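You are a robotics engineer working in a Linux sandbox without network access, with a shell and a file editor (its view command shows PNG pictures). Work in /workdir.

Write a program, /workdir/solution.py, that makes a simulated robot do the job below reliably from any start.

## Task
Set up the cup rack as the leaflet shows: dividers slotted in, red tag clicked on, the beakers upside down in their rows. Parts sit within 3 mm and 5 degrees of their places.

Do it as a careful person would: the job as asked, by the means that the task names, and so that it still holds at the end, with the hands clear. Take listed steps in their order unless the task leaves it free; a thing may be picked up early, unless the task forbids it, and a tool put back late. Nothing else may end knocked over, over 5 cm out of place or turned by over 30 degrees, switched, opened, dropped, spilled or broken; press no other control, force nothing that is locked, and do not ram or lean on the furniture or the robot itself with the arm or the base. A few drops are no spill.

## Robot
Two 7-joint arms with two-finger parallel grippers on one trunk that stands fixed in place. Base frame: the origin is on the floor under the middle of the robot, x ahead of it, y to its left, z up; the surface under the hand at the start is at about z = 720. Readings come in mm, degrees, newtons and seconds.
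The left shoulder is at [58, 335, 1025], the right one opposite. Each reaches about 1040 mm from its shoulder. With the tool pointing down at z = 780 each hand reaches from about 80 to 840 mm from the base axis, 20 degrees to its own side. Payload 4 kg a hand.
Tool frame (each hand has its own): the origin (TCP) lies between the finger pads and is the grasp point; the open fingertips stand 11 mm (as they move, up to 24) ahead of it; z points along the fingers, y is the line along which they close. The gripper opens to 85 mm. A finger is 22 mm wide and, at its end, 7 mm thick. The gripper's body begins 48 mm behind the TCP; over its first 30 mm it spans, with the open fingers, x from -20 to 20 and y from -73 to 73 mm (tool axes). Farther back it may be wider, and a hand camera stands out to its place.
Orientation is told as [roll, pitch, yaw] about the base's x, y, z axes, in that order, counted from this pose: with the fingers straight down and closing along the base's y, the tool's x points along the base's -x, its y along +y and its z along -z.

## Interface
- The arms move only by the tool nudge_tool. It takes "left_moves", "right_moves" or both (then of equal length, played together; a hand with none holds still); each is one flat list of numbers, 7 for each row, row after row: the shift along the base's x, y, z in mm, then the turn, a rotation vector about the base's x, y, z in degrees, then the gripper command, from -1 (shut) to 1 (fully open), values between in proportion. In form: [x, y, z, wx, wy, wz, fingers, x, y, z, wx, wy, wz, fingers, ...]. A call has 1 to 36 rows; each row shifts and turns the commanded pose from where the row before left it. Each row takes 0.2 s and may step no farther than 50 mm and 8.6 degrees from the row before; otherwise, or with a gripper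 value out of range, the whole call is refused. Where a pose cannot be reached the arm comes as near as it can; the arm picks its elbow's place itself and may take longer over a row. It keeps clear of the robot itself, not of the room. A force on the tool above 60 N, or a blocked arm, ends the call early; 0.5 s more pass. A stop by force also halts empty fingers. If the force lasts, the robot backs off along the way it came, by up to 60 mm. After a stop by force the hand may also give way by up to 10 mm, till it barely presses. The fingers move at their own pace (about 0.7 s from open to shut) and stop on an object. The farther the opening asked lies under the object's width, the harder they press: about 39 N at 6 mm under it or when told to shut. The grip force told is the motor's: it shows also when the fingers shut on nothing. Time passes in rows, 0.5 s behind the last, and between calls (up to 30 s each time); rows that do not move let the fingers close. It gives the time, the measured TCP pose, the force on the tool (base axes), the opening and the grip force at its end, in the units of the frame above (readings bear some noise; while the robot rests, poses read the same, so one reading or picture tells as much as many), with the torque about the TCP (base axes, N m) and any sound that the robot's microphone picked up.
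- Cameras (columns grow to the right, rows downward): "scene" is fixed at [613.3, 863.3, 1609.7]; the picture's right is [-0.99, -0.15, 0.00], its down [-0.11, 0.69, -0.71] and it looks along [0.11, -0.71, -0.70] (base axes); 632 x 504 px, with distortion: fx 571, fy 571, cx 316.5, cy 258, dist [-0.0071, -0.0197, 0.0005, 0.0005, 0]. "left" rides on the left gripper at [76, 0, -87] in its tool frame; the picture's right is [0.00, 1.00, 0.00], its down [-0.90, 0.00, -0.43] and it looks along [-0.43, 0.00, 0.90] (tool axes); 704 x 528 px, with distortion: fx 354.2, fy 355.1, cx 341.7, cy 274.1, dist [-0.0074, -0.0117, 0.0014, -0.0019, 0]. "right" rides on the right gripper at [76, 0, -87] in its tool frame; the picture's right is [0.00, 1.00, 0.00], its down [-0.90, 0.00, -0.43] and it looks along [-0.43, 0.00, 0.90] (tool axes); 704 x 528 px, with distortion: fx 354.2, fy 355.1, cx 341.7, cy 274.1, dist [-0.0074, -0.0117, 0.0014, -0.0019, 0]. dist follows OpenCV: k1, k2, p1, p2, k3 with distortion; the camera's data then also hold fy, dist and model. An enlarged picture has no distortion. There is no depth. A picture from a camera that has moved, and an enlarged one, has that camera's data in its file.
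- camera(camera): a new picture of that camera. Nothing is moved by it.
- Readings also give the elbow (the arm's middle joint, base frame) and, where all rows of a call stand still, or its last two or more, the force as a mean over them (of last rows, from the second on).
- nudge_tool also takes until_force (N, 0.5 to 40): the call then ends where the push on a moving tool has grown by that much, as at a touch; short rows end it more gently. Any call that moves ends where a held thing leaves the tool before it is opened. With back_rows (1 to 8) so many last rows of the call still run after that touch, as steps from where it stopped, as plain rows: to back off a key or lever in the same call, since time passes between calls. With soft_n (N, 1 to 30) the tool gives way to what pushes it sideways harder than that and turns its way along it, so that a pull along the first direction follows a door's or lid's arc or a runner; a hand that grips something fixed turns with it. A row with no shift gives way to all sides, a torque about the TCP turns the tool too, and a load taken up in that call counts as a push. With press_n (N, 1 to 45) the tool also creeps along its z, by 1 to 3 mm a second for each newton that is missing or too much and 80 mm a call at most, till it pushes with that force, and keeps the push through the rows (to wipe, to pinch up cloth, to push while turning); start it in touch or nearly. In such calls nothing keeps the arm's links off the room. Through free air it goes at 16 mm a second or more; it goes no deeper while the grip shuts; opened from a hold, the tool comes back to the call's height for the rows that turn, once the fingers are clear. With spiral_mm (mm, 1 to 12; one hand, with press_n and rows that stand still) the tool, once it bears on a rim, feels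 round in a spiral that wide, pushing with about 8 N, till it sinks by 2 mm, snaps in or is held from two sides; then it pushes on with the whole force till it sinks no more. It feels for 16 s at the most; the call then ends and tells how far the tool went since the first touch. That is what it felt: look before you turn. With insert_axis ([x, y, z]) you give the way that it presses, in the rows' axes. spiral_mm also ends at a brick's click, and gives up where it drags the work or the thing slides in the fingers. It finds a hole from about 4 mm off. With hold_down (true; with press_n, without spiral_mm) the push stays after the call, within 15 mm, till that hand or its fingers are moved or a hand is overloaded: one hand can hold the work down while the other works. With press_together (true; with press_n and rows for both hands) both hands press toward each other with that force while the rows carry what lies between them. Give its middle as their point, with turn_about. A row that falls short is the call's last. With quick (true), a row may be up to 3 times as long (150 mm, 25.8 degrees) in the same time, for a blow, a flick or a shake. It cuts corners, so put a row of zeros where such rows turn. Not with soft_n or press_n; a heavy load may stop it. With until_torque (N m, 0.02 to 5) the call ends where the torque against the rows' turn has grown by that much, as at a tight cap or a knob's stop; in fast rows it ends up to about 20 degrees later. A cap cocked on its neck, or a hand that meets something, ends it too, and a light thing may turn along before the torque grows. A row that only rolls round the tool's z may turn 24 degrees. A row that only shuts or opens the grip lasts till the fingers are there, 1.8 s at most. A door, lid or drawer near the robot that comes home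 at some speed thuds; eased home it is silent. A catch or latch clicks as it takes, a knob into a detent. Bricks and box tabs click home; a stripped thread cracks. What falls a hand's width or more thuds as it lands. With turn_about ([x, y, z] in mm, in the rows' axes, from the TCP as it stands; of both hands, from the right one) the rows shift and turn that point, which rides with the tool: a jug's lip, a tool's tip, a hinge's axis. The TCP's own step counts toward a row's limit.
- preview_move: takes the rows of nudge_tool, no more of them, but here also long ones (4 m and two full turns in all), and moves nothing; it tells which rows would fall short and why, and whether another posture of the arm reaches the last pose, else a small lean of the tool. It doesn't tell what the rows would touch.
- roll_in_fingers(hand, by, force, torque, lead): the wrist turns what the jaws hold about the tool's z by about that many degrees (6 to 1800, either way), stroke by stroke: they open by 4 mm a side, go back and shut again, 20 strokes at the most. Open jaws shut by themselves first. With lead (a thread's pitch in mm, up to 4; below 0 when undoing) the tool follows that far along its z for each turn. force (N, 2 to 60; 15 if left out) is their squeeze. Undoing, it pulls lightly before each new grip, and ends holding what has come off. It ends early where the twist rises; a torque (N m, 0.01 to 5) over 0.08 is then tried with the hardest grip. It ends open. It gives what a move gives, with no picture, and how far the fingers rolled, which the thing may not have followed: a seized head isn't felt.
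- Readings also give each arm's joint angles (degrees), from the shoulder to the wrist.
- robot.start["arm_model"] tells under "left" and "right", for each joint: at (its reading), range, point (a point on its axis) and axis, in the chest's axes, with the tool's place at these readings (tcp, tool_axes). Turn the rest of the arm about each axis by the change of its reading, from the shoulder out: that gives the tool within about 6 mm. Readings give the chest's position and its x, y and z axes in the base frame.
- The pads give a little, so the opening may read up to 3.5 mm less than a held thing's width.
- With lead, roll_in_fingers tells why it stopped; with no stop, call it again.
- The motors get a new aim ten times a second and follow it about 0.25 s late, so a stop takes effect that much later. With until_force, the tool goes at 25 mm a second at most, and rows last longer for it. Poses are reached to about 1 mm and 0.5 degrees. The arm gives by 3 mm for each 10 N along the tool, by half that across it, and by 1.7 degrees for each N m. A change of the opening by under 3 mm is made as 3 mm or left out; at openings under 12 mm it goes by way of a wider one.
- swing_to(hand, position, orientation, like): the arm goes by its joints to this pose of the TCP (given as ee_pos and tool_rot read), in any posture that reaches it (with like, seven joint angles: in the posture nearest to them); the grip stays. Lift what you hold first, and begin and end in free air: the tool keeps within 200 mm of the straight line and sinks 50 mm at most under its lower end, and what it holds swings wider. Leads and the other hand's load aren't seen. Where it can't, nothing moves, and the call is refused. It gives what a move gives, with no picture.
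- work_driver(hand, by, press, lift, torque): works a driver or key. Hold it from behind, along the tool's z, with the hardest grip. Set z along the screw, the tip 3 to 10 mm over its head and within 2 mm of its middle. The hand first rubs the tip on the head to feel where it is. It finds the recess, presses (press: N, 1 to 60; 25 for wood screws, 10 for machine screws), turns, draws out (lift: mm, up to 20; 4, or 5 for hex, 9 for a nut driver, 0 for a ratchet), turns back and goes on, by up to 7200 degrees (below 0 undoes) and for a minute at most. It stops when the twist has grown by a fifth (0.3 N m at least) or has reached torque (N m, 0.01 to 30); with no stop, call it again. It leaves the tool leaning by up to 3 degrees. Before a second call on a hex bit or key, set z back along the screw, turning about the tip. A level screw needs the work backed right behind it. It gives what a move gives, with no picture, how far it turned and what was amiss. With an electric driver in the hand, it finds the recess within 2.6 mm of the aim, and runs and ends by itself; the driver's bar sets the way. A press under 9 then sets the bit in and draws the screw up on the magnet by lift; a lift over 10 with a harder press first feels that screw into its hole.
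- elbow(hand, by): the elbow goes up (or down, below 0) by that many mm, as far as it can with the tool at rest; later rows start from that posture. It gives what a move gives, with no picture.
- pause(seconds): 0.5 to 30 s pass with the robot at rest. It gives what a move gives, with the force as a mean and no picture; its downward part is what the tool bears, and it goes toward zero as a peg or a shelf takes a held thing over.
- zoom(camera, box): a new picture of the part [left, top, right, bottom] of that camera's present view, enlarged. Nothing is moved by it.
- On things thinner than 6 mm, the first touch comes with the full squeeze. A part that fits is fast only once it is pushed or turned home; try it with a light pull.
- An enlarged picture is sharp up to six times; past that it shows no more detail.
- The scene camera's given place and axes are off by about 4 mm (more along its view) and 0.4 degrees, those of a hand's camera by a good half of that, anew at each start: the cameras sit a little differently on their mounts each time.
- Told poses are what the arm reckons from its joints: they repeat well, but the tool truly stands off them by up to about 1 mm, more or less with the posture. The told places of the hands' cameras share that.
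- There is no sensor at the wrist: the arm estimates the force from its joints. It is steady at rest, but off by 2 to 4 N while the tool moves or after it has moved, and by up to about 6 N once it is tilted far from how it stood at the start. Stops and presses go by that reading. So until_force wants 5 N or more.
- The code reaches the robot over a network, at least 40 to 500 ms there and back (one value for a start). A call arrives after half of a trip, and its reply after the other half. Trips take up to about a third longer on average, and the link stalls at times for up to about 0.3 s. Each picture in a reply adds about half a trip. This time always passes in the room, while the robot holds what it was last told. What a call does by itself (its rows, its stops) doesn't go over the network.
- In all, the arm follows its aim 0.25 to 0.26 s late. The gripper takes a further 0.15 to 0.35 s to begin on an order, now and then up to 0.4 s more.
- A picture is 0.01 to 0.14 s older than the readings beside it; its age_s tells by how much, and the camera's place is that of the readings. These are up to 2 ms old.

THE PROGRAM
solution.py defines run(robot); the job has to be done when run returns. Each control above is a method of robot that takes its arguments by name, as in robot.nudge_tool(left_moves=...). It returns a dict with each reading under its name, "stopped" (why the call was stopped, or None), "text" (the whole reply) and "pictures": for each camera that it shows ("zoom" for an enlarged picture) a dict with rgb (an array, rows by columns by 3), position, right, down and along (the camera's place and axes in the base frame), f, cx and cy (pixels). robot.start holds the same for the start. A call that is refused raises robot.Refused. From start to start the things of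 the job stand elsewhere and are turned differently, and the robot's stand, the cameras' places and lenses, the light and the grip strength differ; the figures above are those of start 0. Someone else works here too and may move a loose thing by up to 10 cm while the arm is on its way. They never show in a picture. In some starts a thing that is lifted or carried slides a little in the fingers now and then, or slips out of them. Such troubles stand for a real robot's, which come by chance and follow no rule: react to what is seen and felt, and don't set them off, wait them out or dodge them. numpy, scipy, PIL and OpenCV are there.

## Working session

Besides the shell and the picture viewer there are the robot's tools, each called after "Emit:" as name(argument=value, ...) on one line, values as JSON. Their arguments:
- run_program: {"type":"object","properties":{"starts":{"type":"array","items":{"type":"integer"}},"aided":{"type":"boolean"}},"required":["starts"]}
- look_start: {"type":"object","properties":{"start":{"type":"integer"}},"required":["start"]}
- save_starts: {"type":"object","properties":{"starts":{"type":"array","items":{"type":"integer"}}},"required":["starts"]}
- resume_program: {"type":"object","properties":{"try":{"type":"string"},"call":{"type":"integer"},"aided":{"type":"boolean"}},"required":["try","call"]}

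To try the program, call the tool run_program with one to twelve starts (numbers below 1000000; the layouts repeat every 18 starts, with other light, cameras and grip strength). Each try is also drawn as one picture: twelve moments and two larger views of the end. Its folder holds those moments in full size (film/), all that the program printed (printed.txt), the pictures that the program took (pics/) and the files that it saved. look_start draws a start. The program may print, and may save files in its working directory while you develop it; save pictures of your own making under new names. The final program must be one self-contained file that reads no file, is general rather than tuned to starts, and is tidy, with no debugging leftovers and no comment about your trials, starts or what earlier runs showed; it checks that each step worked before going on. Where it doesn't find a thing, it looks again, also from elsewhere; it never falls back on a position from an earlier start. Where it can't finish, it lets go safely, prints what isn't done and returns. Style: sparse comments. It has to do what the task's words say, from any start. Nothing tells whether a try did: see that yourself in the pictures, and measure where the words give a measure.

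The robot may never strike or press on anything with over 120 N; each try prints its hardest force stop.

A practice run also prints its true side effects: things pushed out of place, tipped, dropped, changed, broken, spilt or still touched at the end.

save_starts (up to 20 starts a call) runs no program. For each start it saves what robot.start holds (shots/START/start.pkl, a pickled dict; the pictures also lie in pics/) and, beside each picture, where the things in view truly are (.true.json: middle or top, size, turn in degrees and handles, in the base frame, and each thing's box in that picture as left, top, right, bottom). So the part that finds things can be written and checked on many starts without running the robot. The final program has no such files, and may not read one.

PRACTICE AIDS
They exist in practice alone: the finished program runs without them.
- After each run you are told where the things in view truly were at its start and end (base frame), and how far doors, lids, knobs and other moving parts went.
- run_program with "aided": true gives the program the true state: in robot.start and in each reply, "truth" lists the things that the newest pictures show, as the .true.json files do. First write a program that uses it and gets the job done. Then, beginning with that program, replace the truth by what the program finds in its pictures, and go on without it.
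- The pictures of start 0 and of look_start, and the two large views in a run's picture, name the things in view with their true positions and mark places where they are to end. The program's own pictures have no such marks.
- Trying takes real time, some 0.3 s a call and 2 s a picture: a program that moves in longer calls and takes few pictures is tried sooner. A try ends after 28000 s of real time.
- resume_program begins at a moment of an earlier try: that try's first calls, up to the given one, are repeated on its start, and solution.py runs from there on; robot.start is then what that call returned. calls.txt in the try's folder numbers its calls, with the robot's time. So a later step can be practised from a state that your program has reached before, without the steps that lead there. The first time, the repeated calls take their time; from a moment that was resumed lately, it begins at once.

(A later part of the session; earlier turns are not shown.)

```bash
cd /workdir; wc -l dev/src/*.py; cat dev/src/a_geom.py dev/src/b_model.py
```

```text
   123 dev/src/a_geom.py
   262 dev/src/b_model.py
   185 dev/src/c_view.py
   309 dev/src/d_find.py
   210 dev/src/e_plan.py
   151 dev/src/f_body.py
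   175 dev/src/g_survey.py
   235 dev/src/h_grasp.py
   406 dev/src/i_job.py
  2056 total
"""Sets up the cup rack as its leaflet shows: dividers, red tag, then the beakers row by row.

Poses are 4x4 matrices in the base frame; lengths are in mm and angles in degrees.
"""
import functools
import itertools
from dataclasses import dataclass, replace

import cv2
import numpy as np
from scipy import ndimage
from scipy.spatial import ConvexHull
from scipy.spatial.transform import Rotation

TABLE = 720.0
SIDES = ("left", "right")
X, Y, Z = np.eye(3)
np.set_printoptions(suppress=True, precision=1, linewidth=250)  #DBG
def log(*a): print(*a, flush=True, file=open('log.txt', 'a'))  #DBG
def keep(body, view): view.n = body.calls; return view  #DBG
def sounds(reply): return " ".join(l for l in reply["text"].splitlines() if "sound" in l.lower() or "heard" in l.lower())  #DBG
def show(p): return f"{p[:3, 3].round(2).tolist()} ypr {Rotation.from_matrix(p[:3, :3]).as_euler('ZYX', degrees=True).round(2).tolist()}"  #DBG


# ---------------------------------------------------------------- geometry

def frame(place=(0, 0, 0), turn=(0, 0, 0)):
    pose = np.eye(4)
    pose[:3, :3] = cv2.Rodrigues(np.radians(np.asarray(turn, float)))[0]
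    pose[:3, 3] = place
    return pose


def apply(pose, points):
    return np.asarray(points, float) @ pose[:3, :3].T + pose[:3, 3]


def local(pose, points):
    return (np.asarray(points, float) - pose[:3, 3]) @ pose[:3, :3]


def inverse(pose):
    return np.linalg.inv(pose)


def raised(pose, height):
    return frame(height * Z) @ pose


def placed_at(pose, place):
    return frame(np.asarray(place) - pose[:3, 3]) @ pose


def unit(v):
    return v / np.maximum(np.linalg.norm(v, axis=-1, keepdims=True), 1e-9)


def heading(v):
    return np.degrees(np.arctan2(v[1], v[0]))


def step_between(a, b):
    """Shift and rotation vector, in the base axes, that lead from pose a to pose b."""
    turn = Rotation.from_matrix(b[..., :3, :3] @ np.swapaxes(a[..., :3, :3], -1, -2))
    return b[..., :3, 3] - a[..., :3, 3], turn.as_rotvec(degrees=True)


def apart(a, b):
    return tuple(np.linalg.norm(v) for v in step_between(a, b))


def grid(*ranges):
    return np.stack(np.meshgrid(*ranges, indexing="ij"), -1).reshape(-1, len(ranges))


@dataclass(eq=False)
class Solid:
    """A box, or with a taper the cone inside it."""
    pose: np.ndarray
    half: np.ndarray
    taper: float = 0.0

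    def distance(self, points):
        p = local(self.pose, points)
        if self.taper:
            radius = self.half[0] - self.taper * np.clip(p[..., 2] + self.half[2], 0, 2 * self.half[2])
            d = np.stack([np.hypot(p[..., 0], p[..., 1]) - radius, abs(p[..., 2]) - self.half[2]], -1)
        else:
            d = abs(p) - self.half
        return np.linalg.norm(np.maximum(d, 0), axis=-1) + np.minimum(d.max(-1), 0)

    def entry(self, eye, rays, margin=0.0):
        """How far along each ray the box begins; infinite where it is missed."""
        start, half, way = local(self.pose, eye), self.half + margin, rays @ self.pose[:3, :3] + 1e-9
        a, b = (-half - start) / way, (half - start) / way
        enter, leave = np.minimum(a, b).max(-1), np.maximum(a, b).min(-1)
        return np.where((enter < leave) & (leave > 0), enter, np.inf)

    def skin(self, spacing):
        p = grid(*[np.linspace(-h, h, int(np.ceil(2 * h / spacing)) + 1) for h in self.half])
        p = p[(abs(p) > self.half - 1e-6).any(1)]
        if self.taper:
            radius = self.half[0] - self.taper * (p[:, 2:] + self.half[2])
            p[:, :2] *= np.minimum(1, radius / np.maximum(np.hypot(p[:, :1], p[:, 1:2]), 1e-6))
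        return apply(self.pose, p)


def block(pose, xs, ys, zs):
    ends = np.array([xs, ys, zs], float)
    return Solid(pose @ frame(ends.mean(1)), abs(ends[:, 1] - ends[:, 0]) / 2)


def clearance(points, solids):
    return np.min([s.distance(points) for s in solids], axis=0)


def depths(eye, rays, solids, margin=0.0):
    return functools.reduce(np.minimum, (s.entry(eye, rays, margin) for s in solids), np.full(len(rays), np.inf))


def hidden(eye, points, solids, margin=0.0):
    return depths(eye, points - eye, solids, margin) < 0.995


# ---------------------------------------------------------------- the things

# The rack's frame lies under its middle: x along the rows, y from the tag's side to the back.
RACK_HALF, RACK_WALL, RACK_FLOOR, RACK_RIM = np.array([142.5, 108.0]), 6.0, 8.0, 54.0
MESH = (RACK_HALF - RACK_WALL) / [12, 9]
PITCH = 69.0
TONGUE = np.array([100.0, -117.0])
LEDGE, LEDGE_TOP, TONGUE_TOP = np.array([100.0, -116.5]), 34.0, 49.0
TRAY_HALF, TRAY_FLOOR, TRAY_RIM = np.array([147.5, 112.5]), 6.0, 17.0
RING = (15.5, 18.7)
ROWS = ("brown", "green", "white")
DIVIDERS = ("long", "short")
# A part's frame lies in its middle, with z up as it sits in the rack.
HALF = {"long": (135.5, 1.5, 21), "short": (101, 1.5, 21), "tag": (15, 6, 15), **dict.fromkeys(ROWS, (28, 28, 37))}
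TAPER = 0.085
NOTCHES = {"long": grid((-PITCH, 0, PITCH), [0], [12]), "short": grid((-PITCH / 2, PITCH / 2), [0], [-12])}


def ring(count):
    angle = np.linspace(0, 2 * np.pi, count, endpoint=False)
    return np.c_[np.cos(angle), np.sin(angle), 0 * angle]


@functools.cache
def corners(kind):
    half = np.array(HALF[kind], float)
    if kind in ROWS:
        return np.vstack([ring(24) * (half[0] - TAPER * (z + half[2])) + z * Z for z in (-half[2], half[2] - 1)])
    signs = grid((-1, 1), (-1, 1), (-1, 1))
    if kind in DIVIDERS:
        return np.vstack([signs * (half - 3 * axis) for axis in (X, Z)])
    rounding = np.where(signs[:, 2:] > 0, 0.9, 0.4)
    return np.vstack([signs * (half - rounding * (1 - axis)) for axis in (X, Y, Z)])


@functools.cache
def surface(kind, count):
    """Points spread evenly over a part, and their normals."""
    hull = ConvexHull(corners(kind))
    a, b, c = hull.points[hull.simplices].transpose(1, 0, 2)
    areas = np.cumsum(np.linalg.norm(np.cross(b - a, c - a), axis=1))
    k = np.searchsorted(areas, (np.arange(count) + 0.5) / count * areas[-1])
    u, v = np.sort(np.arange(count)[:, None] * [0.7549, 0.5698] % 1).T[..., None]
    return u * a[k] + (v - u) * b[k] + (1 - v) * c[k], hull.equations[k, :3]


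@dataclass(eq=False)
class Part:
    """A stray is a part that doesn't stand or lie as it did at first."""
    kind: str
    pose: np.ndarray
    stray: bool = False

    @property
    def half(self):
        return np.array(HALF[self.kind], float)

    @property
    def place(self):
        return self.pose[:3, 3]

    def solid(self, pose=None):
        return Solid(self.pose if pose is None else pose, self.half, TAPER if self.kind in ROWS else 0.0)

    def freedom(self, play):
        """Shifts along and turns about its axes that move its ends by about `play`."""
        return np.r_[np.full(3, play), np.degrees(play / np.sqrt((self.half ** 2).sum() - self.half ** 2))]

    def outskirts(self, pose=None):
        return apply(self.pose if pose is None else pose, corners(self.kind))


@dataclass(eq=False)
class Seat:
    """Where a part belongs, in the rack's frame."""
    name: str
    kind: str
    pose: np.ndarray
    filled: bool = False


def seats():
    level = RACK_FLOOR + 21
    for name, row in (("back", 0.5), ("front", -0.5)):
        yield Seat(f"{name} long divider", "long", frame((0, row * PITCH, level)))
    for name, column in (("right", 1), ("middle", 0), ("left", -1)):
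        yield Seat(f"{name} short divider", "short", frame((column * PITCH, 0, level), 90 * Z))
    yield Seat("red tag", "tag", frame((*TONGUE, LEDGE_TOP + 15)))
    for row, colour in enumerate(ROWS):
        for column in range(4):
            place = ((column - 1.5) * PITCH, (1 - row) * PITCH, RACK_FLOOR + 37)
            yield Seat(f"{colour} beaker {column + 1}", colour, frame(place))


def rim_solids(pose, half, wall, height):
    (a, b), (c, d) = half, half - wall
    spans = [((-a, a), (k * d, k * b)) for k in (-1, 1)] + [((k * c, k * a), (-b, b)) for k in (-1, 1)]
    return [block(pose, xs, ys, (0, height)) for xs, ys in spans]


def rack_solids(pose):
    return rim_solids(pose, RACK_HALF, RACK_WALL, RACK_RIM) + [
        block(pose, *(LEDGE[:, None] + [[-18, 18], [-8.5, 8.5]]), (LEDGE_TOP - 4, LEDGE_TOP)),
        block(pose, *(TONGUE[:, None] + [[-11, 11], [-2, 2]]), (LEDGE_TOP, TONGUE_TOP)),
        block(pose, (-RACK_HALF[0], RACK_HALF[0]), (-RACK_HALF[1], RACK_HALF[1]), (0, RACK_FLOOR))]


def tray_solids(pose):
    return rim_solids(pose, TRAY_HALF, 4.0, TRAY_RIM) + [Solid(raised(pose, 3), np.r_[TRAY_HALF, 3])]


def clip_solids(divider):
    return [block(divider, (x - 8, x + 8), (-5.5, 5.5), (-21, -7)) for x in (-65, 65)]


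# ---------------------------------------------------------------- the robot's shape and kinematics

CAMERA = np.array([76.0, 0.0, -87.0])
CAMERA_LEAN = 25.5
WRIST = 309.5
FULL_OPENING = 85.0
TOOL_DOWN = np.diag([-1.0, 1.0, -1.0])


def tool_pose(place, towards, tilt):
    """The tool with its camera on the side `towards` and its fingers leaning that way by `tilt`."""
    return frame(place, towards * Z) @ frame(turn=-tilt * Y) @ frame(turn=180 * X)


def fingertip(opening):
    return float(np.interp(opening, [25, 40, 55, 70, 85], [24.5, 23, 20.5, 16.5, 11]))


def jaw_solids(pose, opening):
    w, tip = opening / 2, fingertip(opening)
    solids = [block(pose, (-20, 20), (-40, 40), (-92, -48))]
    for k in (-1, 1):
        solids += [block(pose, (-11, 11), (k * w, k * (w + 7)), (tip - 38, tip)),
                   block(pose, (-11, 11), (k * (w + 7), k * (w + 13)), (tip - 40, tip - 6)),
                   block(pose, (-15, 15), (k * w, k * (w + 32)), (tip - 60, tip - 42)),
                   block(pose, (-19, 19), (k * w / 2, k * (64 + w / 4)), (-92, tip - 60))]
    return solids


def hand_solids(pose, opening):
    return jaw_solids(pose, opening) + [
        block(pose, (-38, 38), (-38, 38), (-200, -92)), block(pose, (-55, -28), (-18, 18), (-123, -82)),
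        block(pose, (64, 102), (-20, 20), (-118, -82)), block(pose, (38, 83), (-50, 50), (-178, -130))]


HAND_BEADS = np.array([[0, 0, 0, 26], [0, 40, -55, 36], [0, -40, -55, 36], [0, 0, -120, 52], [82, 0, -100, 27],
                       [58, 25, -155, 33], [58, -25, -155, 33], [0, 0, -185, 42], [0, 0, -245, 44]], float)
UPPER_ARM, FOREARM = np.array([0.35, 0.6, 0.8, 1.0]), np.array([0.25, 0.5, 0.75, 1.0])
BEAD_RADII = np.r_[np.full(4, 50.0), np.full(4, 47.0), HAND_BEADS[:, 3]]
TRUNK = [block(np.eye(4), (-80, 30), (-50, 50), (0, 1700)), block(np.eye(4), (-80, 80), (-90, 90), (1400, 1600)),
         block(np.eye(4), (-100, 180), (-470, 470), (0, 745))]


class Arm:
    """One arm's kinematics, for many postures at once, and its latest readings."""

    def __init__(self, side, start):
        model, chest = start["arm_model"][side], np.array(start["chest position"], float)
        self.side = side
        self.zero, self.limits = np.array(model["at"], float), np.array(model["range"], float)
        self.pivots, self.axes = np.array(model["point"]) + chest, unit(np.array(model["axis"], float))
        self.tool = frame(np.array(model["tcp"]) + chest)
        self.tool[:3, :3] = Rotation.from_matrix(np.array(model["tool_axes"]).T).as_matrix()
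        self.shoulder = self.pivots[1]
        self.lens, self.camera_error, self.camera_errors = None, np.zeros(3), []
        self.hanging = 0.0
        self.read(start)
        self.aim, self.opening = self.pose, self.width

    def read(self, reply):
        if f"{self.side}_ee_pos" in reply:
            self.pose = frame(reply[f"{self.side}_ee_pos"])
            self.pose[:3, :3] = Rotation.from_euler("xyz", reply[f"{self.side}_tool_rot"], degrees=True).as_matrix() @ TOOL_DOWN
            self.joints = np.array(reply[f"{self.side}_joint angles"], float)
            self.width = reply[f"{self.side}_gripper_width"]
            self.force = np.array(reply[f"{self.side}_ft_force"], float)

    def chain(self, joints):
        """Tool poses, joint points and joint axes for rows of joint angles."""
        angle = np.radians(joints - self.zero)[..., None, None]
        turn, shift = np.tile(np.eye(3), (len(joints), 1, 1)), np.zeros((len(joints), 3))
        points, axes = [], []
        for i, (pivot, axis) in enumerate(zip(self.pivots, self.axes)):
            points.append(turn @ pivot + shift)
            axes.append(turn @ axis)
            cross = np.cross(np.eye(3), axis)
            turn = turn @ (np.eye(3) + np.sin(angle[:, i]) * cross + (1 - np.cos(angle[:, i])) * cross @ cross)
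            shift = points[-1] - turn @ pivot
        pose = np.tile(np.eye(4), (len(joints), 1, 1))
        pose[:, :3, :3], pose[:, :3, 3] = turn @ self.tool[:3, :3], turn @ self.tool[:3, 3] + shift
        return pose, np.stack(points, 1), np.stack(axes, 1)

    def solve(self, joints, goals, rounds):
        """Least joint motion towards the goals, as the arm itself moves; gives the joints and what is left."""
        for _ in range(rounds):
            pose, points, axes = self.chain(joints)
            shift, turn = step_between(pose, goals)
            miss = np.c_[shift, 300 * np.radians(turn)]
            jacobian = np.concatenate([np.cross(axes, pose[:, None, :3, 3] - points), 300 * axes], 2)
            normal = jacobian.transpose(0, 2, 1) @ jacobian + 100 * np.eye(6)
            move = np.degrees(jacobian @ np.linalg.solve(normal, miss[..., None]))[..., 0]
            joints = joints + move / np.maximum(1, abs(move).max(1, keepdims=True) / 20)
        return joints, np.linalg.norm(miss, axis=1)

    def trace(self, joints, paths):
        """Joint angles along straight runs between the poses of each path, and whether it stays in reach."""
        track, reached = [joints], np.ones(len(joints), bool)
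        for k in range(paths.shape[1] - 1):
            shift, turn = step_between(paths[:, k], paths[:, k + 1])
            count = int(max(np.linalg.norm(shift, axis=1).max() / 35, np.linalg.norm(turn, axis=1).max() / 10)) + 1
            for t in np.arange(1, count + 1) / count:
                goals = paths[:, k].copy()
                goals[:, :3, 3] += t * shift
                goals[:, :3, :3] = Rotation.from_rotvec(t * turn, degrees=True).as_matrix() @ goals[:, :3, :3]
                joints, miss = self.solve(joints, goals, 3)
                reached &= miss < 3
                track.append(joints)
        return np.stack(track, 1), reached

    def postures(self, goals):
        """Several postures for each goal: (goals, postures, joints) and which of them reach it."""
        seeds = np.array([[0, 40, swivel, 70, roll, bend, 0] for swivel in (-60, -25, 0, 25, 60)
                          for roll, bend in ((0, 45), (90, 45), (-90, 45), (0, -30))], float)
        joints, goals = np.tile(seeds, (len(goals), 1)), np.repeat(goals, len(seeds), 0)
        _, points, _ = self.chain(joints)
        wanted = goals[:, :3, 3] - WRIST * goals[:, :3, 2] - self.shoulder
        joints[:, 0] = (heading(wanted.T) - heading((points[:, 5] - self.shoulder).T)) * self.axes[0, 2]
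        joints, miss = self.solve(joints, goals, 25)
        return ((joints + 180) % 360 - 180).reshape(-1, len(seeds), 7), miss.reshape(-1, len(seeds)) < 1

    def slack(self, joints):
        """Degrees to the nearest end of a joint's range."""
        return np.minimum(joints - self.limits[:, 0], self.limits[:, 1] - joints).min(-1)

    def beads(self, joints):
        """Middles of the balls that stand for the arm, for rows of joint angles."""
        pose, points, _ = self.chain(np.atleast_2d(joints))
        shoulder, elbow, wrist = (points[:, None, i] for i in (1, 3, 5))
        hand = HAND_BEADS[:, :3] @ pose[:, :3, :3].transpose(0, 2, 1) + pose[:, None, :3, 3]
        return np.concatenate([shoulder + (elbow - shoulder) * UPPER_ARM[:, None],
                               elbow + (wrist - elbow) * FOREARM[:, None], hand], 1)

    @property
    def now(self):
        return self.beads(self.joints)

    def solids(self):
        links = [Solid(frame(p), np.full(3, 0.9 * r)) for p, r in zip(self.now[0], BEAD_RADII)]
        return hand_solids(self.pose, self.width) + links[:8] + links[-2:]


def bead_gaps(a, b):
    """Gaps between each ball of one track and the nearest ball of another."""
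    d = np.linalg.norm(a[:, :, None] - b.reshape(-1, 3), axis=-1) - np.tile(BEAD_RADII, len(b))
    return d.min(-1) - BEAD_RADII
```

```bash
cd /workdir; cat dev/src/c_view.py
```

```text
# ---------------------------------------------------------------- pictures

class View:
    """A picture with its camera."""

    def __init__(self, picture, shift=0.0, screens=()):
        self.rgb = np.asarray(picture["rgb"], np.float32)[..., :3]
        self.eye = np.asarray(picture["position"], float) + shift
        u, _, v = np.linalg.svd(np.array([picture[k] for k in ("right", "down", "along")], float).T)
        self.axes = u @ v
        self.focal = np.array([picture["f"], picture.get("fy", picture["f"])], float)
        self.middle = np.array([picture["cx"], picture["cy"]], float)
        self.dist = np.array(picture.get("dist", np.zeros(5)), float)
        self.size = np.array(self.rgb.shape[1::-1])
        self.screens = list(screens)
        self.layers = {}

    def shift(self, by):
        self.eye, self.axes = apply(by, self.eye), by[:3, :3] @ self.axes

    def project(self, points):
        c = (np.asarray(points, float) - self.eye) @ self.axes
        x, y = np.moveaxis(np.clip(c[..., :2] / np.maximum(c[..., 2:], 1.0), -1.6, 1.6), -1, 0)
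        k1, k2, p1, p2 = self.dist[:4]
        r = x * x + y * y
        g = 1 + k1 * r + k2 * r * r
        bent = [x * g + 2 * p1 * x * y + p2 * (r + 2 * x * x), y * g + p1 * (r + 2 * y * y) + 2 * p2 * x * y]
        return np.stack(bent, -1) * self.focal + self.middle

    def rays(self, pixels):
        xy = ((np.asarray(pixels, float) - self.middle) / self.focal).reshape(-1, 1, 2)
        xy = cv2.undistortPoints(xy, np.eye(3), self.dist).reshape(-1, 2)
        return np.c_[xy, np.ones(len(xy))] @ self.axes.T

    def on_level(self, pixels, z):
        rays = self.rays(pixels)
        return self.eye + rays * (z - self.eye[2]) / np.minimum(rays[:, 2:], -0.05)

    def scale(self, points):
        """Pixels per mm at these points."""
        return self.focal[0] / np.maximum((np.asarray(points) - self.eye) @ self.axes[:, 2], 1.0)

    def shows(self, points, screens=(), margin=1.0):
        uv = self.project(points)
        inside = ((uv > 3) & (uv < self.size - 4)).all(-1)
        return inside & ~hidden(self.eye, points, self.screens + list(screens), margin)

    def layer(self, name):
        if name not in self.layers:
            r, g, b = np.moveaxis(cv2.GaussianBlur(self.rgb, (0, 0), 0.7), -1, 0)
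            self.layers[name] = LAYERS[name](r, g, b).astype(np.float32)
        return self.layers[name]

    def read(self, name, pixels):
        uv = np.moveaxis(np.asarray(pixels), -1, 0)
        return ndimage.map_coordinates(self.layer(name), uv[::-1], order=1, mode="nearest")

    def flat(self, name, pose, half, step):
        """The layer as it lies in the pose's xy plane: index 0 runs along its x, index 1 along its y."""
        xs, ys = (np.arange(-h, h + step / 2, step) for h in half)
        points = apply(pose, grid(xs, ys, [0.0])).reshape(len(xs), len(ys), 3)
        uv = self.project(points).astype(np.float32)
        return cv2.remap(self.layer(name), uv[..., 0], uv[..., 1], cv2.INTER_LINEAR), points


def whiteness(r, g, b):
    """1 where it is lighter than the table, 0 where dark or coloured, and a half where it may be either."""
    least, most = np.minimum(np.minimum(r, g), b), np.maximum(np.maximum(r, g), b)
    plain = least > 0.68 * most
    table = np.median(g[plain & (g > 85)])
    return plain * (0.5 * (g > 0.6 * table) + 0.5 * (g > 1.2 * table))


LAYERS = {
    "light": lambda r, g, b: (r + g + b) / 3,
    "r": lambda r, g, b: r,
    "b": lambda r, g, b: b,
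    "log": lambda r, g, b: 60 * np.log((r + g + b) / 3 + 12),
    "blue": lambda r, g, b: b - r,
    "red": lambda r, g, b: 200 * (r - g) / (r + g + 30),
    "green": lambda r, g, b: 200 * (g - r) / (r + g + 30),
    "brown ring": lambda r, g, b: g,
    "green ring": lambda r, g, b: r,
    "white ring": lambda r, g, b: 255 * (r - b) / (r + 10),
    "is blue": lambda r, g, b: (b - r > 0.22 * (b + r) + 8) & (b > 1.15 * g),
    "is red": lambda r, g, b: (r - g > 0.13 * (r + g) + 12) & (g - b < 0.21 * (r - b)),
    "is green": lambda r, g, b: (g > 1.2 * r + 5) & (g > 1.15 * b + 5),
    "is brown": lambda r, g, b: (r > 1.3 * g + 3) & (g - b > 0.15 * (r - b)),
    "is white": whiteness,
}
# For each kind of part, the layer that tells its colour and the one that falls off at its outline.
COLOUR = {**dict.fromkeys(DIVIDERS, "is blue"), "tag": "is red", **{colour: f"is {colour}" for colour in ROWS}}
OUTLINE = {**dict.fromkeys(DIVIDERS, "blue"), "tag": "red", "brown": "red", "green": "green", "white": "log"}


@dataclass
class Edges:
    """Points of a model with the direction of the edge there and the side where the layer falls off."""
    points: np.ndarray
    along: np.ndarray
    out: np.ndarray
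    layer: str
    contrast: float
    weight: float = 1.0

    def only(self, mask):
        return Edges(self.points[mask], self.along[mask], self.out[mask], self.layer, self.contrast, self.weight)


def edge_lines(lines, spacing, layer, contrast, weight=1.0):
    rows = []
    for a, b, out in lines:
        a, b = np.array(a, float), np.array(b, float)
        n = int(np.clip(round(np.linalg.norm(b - a) / spacing), 1, 72))
        rows += [(a + (b - a) * (i + 0.5) / n, unit(b - a), out) for i in range(n)]
    return Edges(*np.array(rows, float).reshape(-1, 3, 3).transpose(1, 0, 2), layer, contrast, weight)


def snap(view, edges, pose, reach):
    """Image normals of the edges, how far along them the picture's edges lie, and which were found."""
    points = apply(pose, edges.points)
    uv = view.project(points)
    tangent = unit(view.project(points + 0.1 * edges.along @ pose[:3, :3].T) - uv)
    normal = tangent[:, ::-1] * [1, -1]
    normal *= np.sign(((view.project(points + 0.1 * edges.out @ pose[:3, :3].T) - uv) * normal).sum(1))[:, None]
    limit = np.maximum(reach * view.scale(points), 2.0)
    ticks = np.arange(-np.ceil(limit.max()) - 1, np.ceil(limit.max()) + 1.1, 0.5)
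    line = uv[:, None] + ticks[:, None] * normal[:, None]
    profile = np.mean([view.read(edges.layer, line + k * tangent[:, None]) for k in (-1.5, 0, 1.5)], axis=0)
    fall = -ndimage.gaussian_filter1d(profile, 1.6, axis=1, order=1, mode="nearest") * 2
    near = np.abs(ticks) / limit[:, None]
    best = np.argmax(np.where(near <= 1, fall * (1 - 0.4 * near ** 2), -np.inf), axis=1)
    best = np.clip(best, 1, len(ticks) - 2)
    before, peak, after = (fall[np.arange(len(best)), best + k] for k in (-1, 0, 1))
    offset = ticks[best] + 0.5 * np.clip((after - before) / (2 * (2 * peak - before - after) + 1e-6), -1, 1)
    return normal, offset, (peak > edges.contrast) & (peak >= np.maximum(before, after) * 0.97)


def fit(sight, pose, freedom, reaches, level=False, slack=0.0):
    """Moves a model onto the edges in one or more views.

    sight(pose) lists (view, edges); freedom is the expected error along and about the pose's own axes,
    or with `level` the base's; each view may be off by about `slack` on its own.
    Gives the new pose and the share of the edge points that bear it out.
    """
    axes, start, share = inverse(placed_at(pose, (0, 0, 0))) if level else np.eye(4), pose, 0.0
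    for reach in reaches:
        rows, misses, spreads, weights, total, seen = [], [], [], [], 0, sight(pose)
        for own, (view, edges) in zip(np.eye(len(seen)), seen):
            if not len(edges.points):
                continue
            normal, offset, found = snap(view, edges, pose, reach)
            points = apply(pose, edges.points)
            uv, scale = view.project(points), view.scale(points)
            moved = [view.project(apply(pose @ axes @ frame(*np.split(0.01 * e, 2)) @ axes.T, edges.points)) for e in np.eye(6)]
            slopes = np.stack([((m - uv) * normal).sum(1) * 100 for m in moved], 1)
            rows.append(np.c_[slopes, np.kron(own, normal * scale[:, None])][found])
            misses.append(offset[found])
            spreads.append(np.maximum(0.3 * reach * scale, 0.7)[found])
            weights.append(np.full(found.sum(), edges.weight))
            total += len(points)
        if not sum(map(len, misses)):
            return pose, 0.0
        rows, misses, spreads, weights = map(np.concatenate, (rows, misses, spreads, weights))
        prior = np.maximum(np.r_[freedom, np.full(2 * len(seen), slack)], 1e-3) ** -2
        drift = np.concatenate([*step_between(np.eye(4), axes.T @ inverse(start) @ pose @ axes), np.zeros(2 * len(seen))])
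        move = 0 * drift
        for widen in (3, 2, 1, 1, 1):
            w = weights / spreads ** 2 / (1 + ((misses - rows @ move) / (widen * spreads)) ** 2) ** 2
            move = np.linalg.solve(rows.T * w @ rows + np.diag(prior), rows.T * w @ misses - prior * drift)
        pose = pose @ axes @ frame(move[:3], move[3:6]) @ axes.T
        share = (abs(misses - rows @ move) < 2 * spreads).sum() / total
    return pose, share


def fit_from_afar(fit_from, pose, spread, enough):
    """The fit from a pose or, if too few edges bear that out, the best one from many starts around it."""
    best = fit_from(pose)
    if best[1] < enough:
        offsets = np.random.default_rng(0).uniform(-1, 1, (40, 6)) * spread
        other = max((fit_from(pose @ frame(e[:3], e[3:])) for e in offsets), key=lambda f: f[1])
        best = other if other[1] > best[1] + 0.08 else best
    return best
```

```bash
cd /workdir; cat dev/src/d_find.py
```

```text
# ---------------------------------------------------------------- finding things

def rectangle(middle, half, z, sign=1):
    (x, y), (a, b) = middle, half
    return ([((x - a, y + k * b, z), (x + a, y + k * b, z), sign * k * Y) for k in (-1, 1)] +
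            [((x + k * a, y - b, z), (x + k * a, y + b, z), sign * k * X) for k in (-1, 1)])


def mesh_lines():
    for i, j, k in itertools.product(range(-11, 12), range(-8, 9), (-1, 1)):
        x, y = MESH * [i, j]
        if (i + j) % 2:
            yield (x + 1.5 * k, y, RACK_FLOOR), (x + 1.5 * k, y + MESH[1], RACK_FLOOR), k * X
        else:
            yield (x, y + 1.5 * k, RACK_FLOOR), (x + MESH[0], y + 1.5 * k, RACK_FLOOR), k * Y


RIM_EDGES = edge_lines(rectangle((0, 0), RACK_HALF, RACK_RIM) +
                       rectangle((0, 0), RACK_HALF - RACK_WALL, RACK_RIM, -1), 4, "log", 1.0)
MESH_EDGES = edge_lines(mesh_lines(), 12, "log", 2.0, 0.3)
TRAY_EDGES = edge_lines(rectangle((0, 0), TRAY_HALF, TRAY_RIM - 1, -1), 6, "log", 3.0)
LEDGE_EDGES = edge_lines(rectangle(LEDGE, (18, 8.5), LEDGE_TOP) + rectangle(TONGUE, (9.5, 2), TONGUE_TOP), 2, "log", 1.0)
# Expected errors along and about the base's axes of a thing that stands on a known level.
STANDING = (4, 4, 0.3, 0, 0, 2)


def camera_error(view, tool, width):
    """How far the hand's camera sits from its told place, in the tool's axes, by the grey sides of the pads."""
    lines = []
    for k in (-1, 1):
        inner, outer = k * (width / 2 + 1.4), k * (width / 2 + 6.7)
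        lines += [((11, inner, -22), (11, inner, 4), -k * Y), ((11, outer, -22), (11, outer, -2), k * Y),
                  ((11, inner + k, -26.3), (11, outer - k, -26.3), -Z)]
    edges = edge_lines(lines, 1, "log", 1.5)
    seen, share = fit(lambda _: [(view, edges)], tool, (4, 4, 4, 0, 0, 0), (6, 4, 2, 1, 0.6))
    return -local(tool, seen[:3, 3]) if share > 0.5 else None


def contrast(view, edges, poses):
    """How well the edges stand out at each of the poses."""
    width = max(1.0, 1.5 / view.scale(poses[0][:3, 3]))
    inner, outer = (np.array([view.project(apply(p, edges.points + k * width * edges.out)) for p in poses]) for k in (-1, 1))
    fall = view.read(edges.layer, inner) - view.read(edges.layer, outer)
    return np.tanh(fall / (8 * edges.contrast)).mean(1)


def fit_rack(view, pose, screens=(), freedom=(5, 5, 3, 0.3, 0.3, 2), reaches=(4, 2.5, 1.5, 1)):
    def sight(at):
        solids = rack_solids(at)[:-1] + list(screens)
        return [(view, e.only(view.shows(apply(at, e.points + 0.6 * Z), solids, 0))) for e in (RIM_EDGES, MESH_EDGES, LEDGE_EDGES)]
    return fit(sight, pose, freedom, reaches)


def find_rack(view):
    """The rack by the mesh of its floor, then by its rim; None where it is not in the view."""
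    below = view.on_level([view.middle], TABLE + RACK_FLOOR)[0]
    image, _ = view.flat("log", frame(below), (300, 300), 1.5)
    spectrum = abs(np.fft.fft2((image - image.mean()) * np.outer(*map(np.hanning, image.shape)), (1024, 1024)))
    yaws = np.arange(0, 90, 0.25)

    def strength(angles):
        ring = np.array([np.cos(np.radians(angles)), np.sin(np.radians(angles))]) * 1024 * 1.5 / MESH.mean()
        return np.max([ndimage.map_coordinates(spectrum, ring * k % 1024, order=1) for k in np.arange(0.97, 1.03, 0.004)], 0)

    yaw = yaws[np.argmax(strength(yaws) * strength(yaws + 90))]
    image, points = view.flat("log", frame(below, yaw * Z), (360, 360), 1.5)
    wave = np.exp(2j * np.pi * np.arange(len(image)) * 1.5 / MESH.mean())
    image = image - ndimage.gaussian_filter(image, 4)
    mesh = np.minimum(*[abs(ndimage.gaussian_filter(image * w, 5)) for w in (wave[:, None], wave[None])])
    tries = []
    for quarter, size in enumerate((RACK_HALF, RACK_HALF[::-1])):
        cover = ndimage.uniform_filter(np.sqrt(mesh), ((size - RACK_WALL) * 2 / 1.5).astype(int), mode="constant")
        middle = points[np.unravel_index(cover.argmax(), cover.shape)] - RACK_FLOOR * Z
        guess = frame(middle, (yaw + 90 * quarter) * Z)
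        if guess[:2, 1] @ middle[:2] < 0:
            guess = guess @ frame(turn=180 * Z)
        poses = [guess @ frame(d) for d in grid(np.arange(-30, 31, 2), np.arange(-30, 31, 2), [0])]
        rim = RIM_EDGES.only(view.shows(apply(guess, RIM_EDGES.points)))
        if len(rim.points) > 200:
            tries.append(fit_rack(view, poses[np.argmax(contrast(view, rim, poses))]))
    pose, share = max(tries, key=lambda t: t[1], default=(None, 0))
    return pose if share > 0.6 else None


def fit_tray(view, pose, screens):
    def sight(at):
        return [(view, TRAY_EDGES.only(view.shows(apply(at, TRAY_EDGES.points), screens)))]
    return fit(sight, pose, STANDING, (8, 5, 3, 2))


def outline(view, kind, pose):
    """The edges that bound a part in this view."""
    points = corners(kind)
    hull = points[ConvexHull(view.project(apply(pose, points))).vertices]
    eye, lines = local(pose, view.eye), []
    for a, b in zip(hull, np.roll(hull, -1, 0)):
        out = unit(np.cross(b - a, a - eye))
        if np.linalg.norm(b - a) > 2.5:
            lines.append((a + 0.6 * unit(b - a), b - 0.6 * unit(b - a), out * np.sign(out @ a)))
    if kind in DIVIDERS:
        return edge_lines(lines, 0.7, OUTLINE[kind], 3.0)
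    return edge_lines(lines, 1.0 if kind == "tag" else 2.5, OUTLINE[kind], 1.2 if kind == "white" else 2.5)


def ring_edges(colour):
    out = ring(48)
    return Edges(np.r_[out * RING[0], out * RING[1]] + 37 * Z, np.tile(np.cross(Z, out), (2, 1)), np.r_[-out, out], f"{colour} ring", 1.2)


def fit_part(views, part, freedom, reaches, screens=(), level=False, slack=0.0):
    def sight(pose):
        seen = [(v, ring_edges(part.kind) if part.kind in ROWS and not part.stray else outline(v, part.kind, pose)) for v in views]
        return [(v, e.only(v.shows(apply(pose, e.points), screens))) for v, e in seen]
    return fit(sight, part.pose, freedom, reaches, level, slack)


def find_dividers(view, z):
    """Dividers that stand on edge, by their bright top at the level z."""
    below = frame(view.on_level([view.middle], z)[0])
    light, points = view.flat("b", below, (330, 330), 1.0)
    blue = cv2.morphologyEx(view.flat("blue", below, (330, 330), 1.0)[0], cv2.MORPH_TOPHAT, np.ones((41, 41))) > 22
    ridge = cv2.morphologyEx(light, cv2.MORPH_TOPHAT, cv2.getStructuringElement(cv2.MORPH_ELLIPSE, (9, 9)))
    spots = points[blue & (ridge > 0.12 * light) & (ridge > 10)][:, :2]
    angle = np.radians(np.arange(0, 180, 0.5))
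    normals, found = np.c_[np.cos(angle), np.sin(angle)], []
    for _ in range(10):
        if len(spots) < 150:
            break
        across = (spots - below[:2, 3]) @ normals.T
        votes = np.array([np.convolve(np.bincount((a + 500).astype(int), minlength=1000), [1, 1, 1], "same") for a in across.T])
        k, offset = np.unravel_index(votes.argmax(), votes.shape)
        near = abs(across[:, k] + 499.5 - offset)
        line, spots = spots[near < 2.5], spots[near > 5]
        way = np.linalg.svd(line - line.mean(0), full_matrices=False)[2][0]
        along = np.sort((line - line.mean(0)) @ way)
        run = max(np.split(along, np.flatnonzero(np.diff(along) > 15) + 1), key=len)
        for kind in DIVIDERS:
            part = Part(kind, frame((*line.mean(0) + way * (run[0] + run[-1]) / 2, z - 21), heading(way) * Z))
            beyond = apply(part.pose, grid((-part.half[0] - 12, part.half[0] + 12), [0], [21]))
            if abs(np.ptp(run) - 2 * part.half[0] + 3) < 12 and view.shows(beyond).all():
                found.append(part)
    fits = [fit_part([view], p, STANDING, (4, 3), [q.solid() for q in found if q is not p], level=True) for p in found]
    log("  divider shares", [round(f[1], 2) for f in fits])  #DBG
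    return [Part(p.kind, pose) for p, (pose, share) in zip(found, fits) if share > 0.6]


def beaker_colour(view, top):
    u, v = np.clip(view.project(top + 12 * ring(24)), 0, view.size - 1).astype(int).T
    r, g, b = np.median(view.rgb[v, u], axis=0)
    if g > 1.12 * r and g > 1.1 * b:
        return "green"
    if r > 1.25 * g and g > b:
        return "brown"
    return "white" if min(r, g, b) > max(70, 0.68 * max(r, g, b)) else None


def find_beakers(view, z):
    """Beakers that stand upside down, by the bare ring of their foot at the level z."""
    below, found = frame(view.on_level([view.middle], z)[0]), []
    for colour in ROWS:
        image, points = view.flat(f"{colour} ring", below, (260, 260), 1.0)

        def around(radius, angle):
            shift = np.float32([[1, 0, radius * np.cos(angle)], [0, 1, radius * np.sin(angle)]])
            return cv2.warpAffine(image, shift, image.shape[::-1])

        steps = [around(17.1, a) - np.maximum(around(13.5, a), around(20.6, a)) for a in np.radians(np.arange(0, 360, 22.5))]
        score = np.sort(steps, axis=0)[4]
        for top in points[(score == ndimage.maximum_filter(score, 25)) & (score > 2.5)]:
            if beaker_colour(view, top) == colour:
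                part = Part(colour, frame(top - 37 * Z))
                part.pose, share = fit_part([view], part, (3, 3, 3, 0, 0, 0), (2, 1.5, 1))
                if share > 0.6:
                    found.append(part)
    return found


class Evidence:
    """What a view says for (1) and against (-1) a part that isn't known yet, on a coarse grid of pixels."""
    STEP = 3

    def __init__(self, view, kind, world):
        axes = [np.arange(0, n, self.STEP) for n in view.size]
        self.view, self.kind, self.pixels = view, kind, grid(*axes).reshape(*map(len, axes), 2)
        rays = view.rays(self.pixels.reshape(-1, 2))
        known = [p.solid() for p in world.loose + world.seated() if COLOUR[p.kind] == COLOUR[kind]]
        if kind == "white" and world.rack is not None:
            known += rack_solids(world.rack)[:4]
        self.depth = depths(view.eye, rays, world.solids() + view.screens).reshape(self.pixels.shape[:2])
        self.soft = self.say = 2 * view.read(COLOUR[kind], self.pixels) - 1
        explained = np.isfinite(depths(view.eye, rays, known, 2.5)).reshape(self.say.shape)
        self.say[explained] = np.minimum(self.say[explained], 0)

    def blur(self, by, place):
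        self.soft = ndimage.gaussian_filter(self.say, by * self.view.scale(place) / self.STEP)

    def votes(self, points):
        cells = np.moveaxis(self.view.project(points) / self.STEP, -1, 0)
        depth = ndimage.map_coordinates(self.depth, cells, order=0)
        return ndimage.map_coordinates(self.soft, cells, order=1) * ((points - self.view.eye) @ self.view.axes[:, 2] < depth + 4)

    def places(self):
        """Patches of the part's colour, those first that are most like it in size."""
        labels, _ = ndimage.label(self.say > 0.5, np.ones((3, 3)))
        size, found = 4 * HALF[self.kind][0] * HALF[self.kind][2], []
        for label in np.flatnonzero(np.bincount(labels.ravel()) > 3)[1:]:
            points = self.view.on_level(self.pixels[labels == label], TABLE + 15)
            share = np.sum((self.STEP / self.view.scale(points)) ** 2) / size
            if 0.1 < share < 3:
                found.append((abs(np.log(share)), points.mean(0)))
        return [place for _, place in sorted(found, key=lambda f: f[0])]


class Silhouettes:
    """Views of a place, and the pose in which a part best covers the patches of its colour in them."""

    def __init__(self, world, kind, place):
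        span = 1.3 * np.linalg.norm(HALF[kind]) + 40
        self.world, self.kind, self.place, self.step, self.evidence = world, kind, place, 1 + span / 90, []
        self.low = np.array([*place[:2] - span, TABLE - 20])
        axes = [np.arange(a, b, self.step) for a, b in zip(self.low, [*place[:2] + span, TABLE + 75 + span / 3])]
        self.points = grid(*axes)
        near = [s for s in world.solids() if s.distance(place) < 1.5 * span]
        self.sunk = np.maximum(-1.5 - clearance(self.points, near), 0).reshape(*map(len, axes))
        self.votes = -self.sunk.ravel()

    @property
    def views(self):
        return [e.view for e in self.evidence]

    def add(self, view):
        self.evidence.append(Evidence(view, self.kind, self.world))
        self.votes += self.evidence[-1].votes(self.points)

    def score(self, turns, places, count):
        points, normals = (p @ np.swapaxes(turns, -1, -2) for p in surface(self.kind, count))
        points, cover = points + places[..., None, :], 0.0
        for e in self.evidence:
            facing = np.maximum((unit(e.view.eye - points) * normals).sum(-1), 0)
            cover += 4 * e.votes(points) * facing * (e.view.scale(points) / e.view.scale(self.place)) ** 2
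        sunk = ndimage.map_coordinates(self.sunk, np.moveaxis((points - self.low) / self.step, -1, 0), order=1, cval=10)
        return (cover / len(self.evidence) - 0.4 * sunk).mean(-1)

    def best(self):
        """The best pose by a random search, and its score."""
        rng, part = np.random.default_rng(0), Part(self.kind, np.eye(4))
        order = np.argsort(-self.votes - 0.3 * rng.random(len(self.votes)))
        a, b = rng.choice(self.points[order[:max(50, (self.votes > self.votes.max() - 0.6).sum())]], (2, 3000))
        length = unit(a - b + rng.normal(size=a.shape))
        across = unit(np.cross(length, rng.normal(size=a.shape)))
        turns, places = np.stack([length, across, np.cross(length, across)], -1), (a + b) / 2
        strides = part.freedom(1) * np.r_[(part.half / part.half.min()) ** 0.3, 1, 1, 1]
        for spread, count, detail in ((10, 120, 80), (6, 60, 120), (4, 30, 200), (2.5, 16, 300), (1.5, 8, 500), (0.8, 4, 800)):
            for e in self.evidence:
                e.blur(0.3 * spread, self.place)
            kept = np.argsort(-self.score(turns, places, detail))[:count]
            turns, places = turns[kept], places[kept]
            for _ in range(10):
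                noise = rng.normal(0, spread * strides, (count, 12, 6)) * (rng.random((count, 12, 6)) < 0.5)
                noise[:, 0] = 0
                tried = turns[:, None] @ Rotation.from_rotvec(noise[..., 3:].reshape(-1, 3), degrees=True).as_matrix().reshape(count, 12, 3, 3)
                moved = places[:, None] + noise[..., :3] @ np.swapaxes(turns, -1, -2)
                scores = self.score(tried, moved, detail)
                turns, places = (x[np.arange(count), scores.argmax(1)] for x in (tried, moved))
        k = scores.max(1).argmax()
        pose = frame(places[k])
        pose[:3, :3] = turns[k]
        return pose, scores.max()


def notch_sign(view, kind, pose, screens):
    """How clearly the notches show where this pose of a divider has them."""
    marks = [0.0]
    for notch in NOTCHES[kind]:
        points = apply(pose, notch + grid(np.arange(-12, 12.1, 0.5), [0], (-4, -2, 0, 2, 4)))
        if view.shows(points, screens).mean() > 0.9:
            profile = view.read("blue", view.project(points)).reshape(-1, 5).mean(1)
            beside = np.median(np.r_[profile[:10], profile[-10:]])
            marks.append(np.clip(1 - profile[12:-12].min() / max(beside, 10), 0, 1))
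    return 4 * sum(marks) * abs(unit(local(pose, view.eye))[1])


def mouth_sign(view, pose, screens):
    """How clearly the seam on the tag's face and the dark of its mouth show where this pose has them."""
    eye = local(pose, view.eye)
    face = apply(pose, grid(np.arange(-11, 11.1, 0.25), [6 * np.sign(eye[1])], np.arange(-1, 7.05, 0.1)))
    profile = view.read("light", view.project(face)).reshape(-1, 81).mean(0)
    seam = abs(ndimage.gaussian_filter1d(profile, 1.5) - ndimage.gaussian_filter1d(profile, 6))[28:53].max()
    slot, lips = (apply(pose, grid(np.arange(-8, 9), np.sign(eye[1]) * np.array(ys), [-15.1])) for ys in ([0.5, 1.5], [3.6, 4.2]))
    visible = unit(eye + 15 * Z)[2] < -0.2 and view.shows(slot, screens, 0).mean() > 0.7
    slot, lips = (np.median(view.read("r", view.project(p))) for p in (slot, lips))
    return np.log(seam + 0.1) * (abs(unit(eye)[1]) > 0.35) + 6 * max(0.0, 0.8 - slot / lips) * visible


def judge(views, part, screens):
    """The part fitted to the views, how well they bear its outline out, and how much speaks for its way round."""
    def fit_from(pose):
        return fit_part(views, replace(part, pose=pose), part.freedom(4), (8, 5, 4, 3), screens, slack=1.5)

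    part, shares, sign = replace(part, pose=fit_from_afar(fit_from, part.pose, part.freedom(10), 0.88)[0]), [], 0.0
    for view in views:
        pose, share = fit_part([view], part, (2, 2, 2, *part.freedom(0.5)[3:]), (3, 2), screens)
        shares.append(share)
        if part.kind in ROWS:
            sign += 6 * share
        else:
            sign += mouth_sign(view, pose, screens) if part.kind == "tag" else notch_sign(view, part.kind, pose, screens)
    return part, np.mean(np.sort(shares)[-2:]), sign
```

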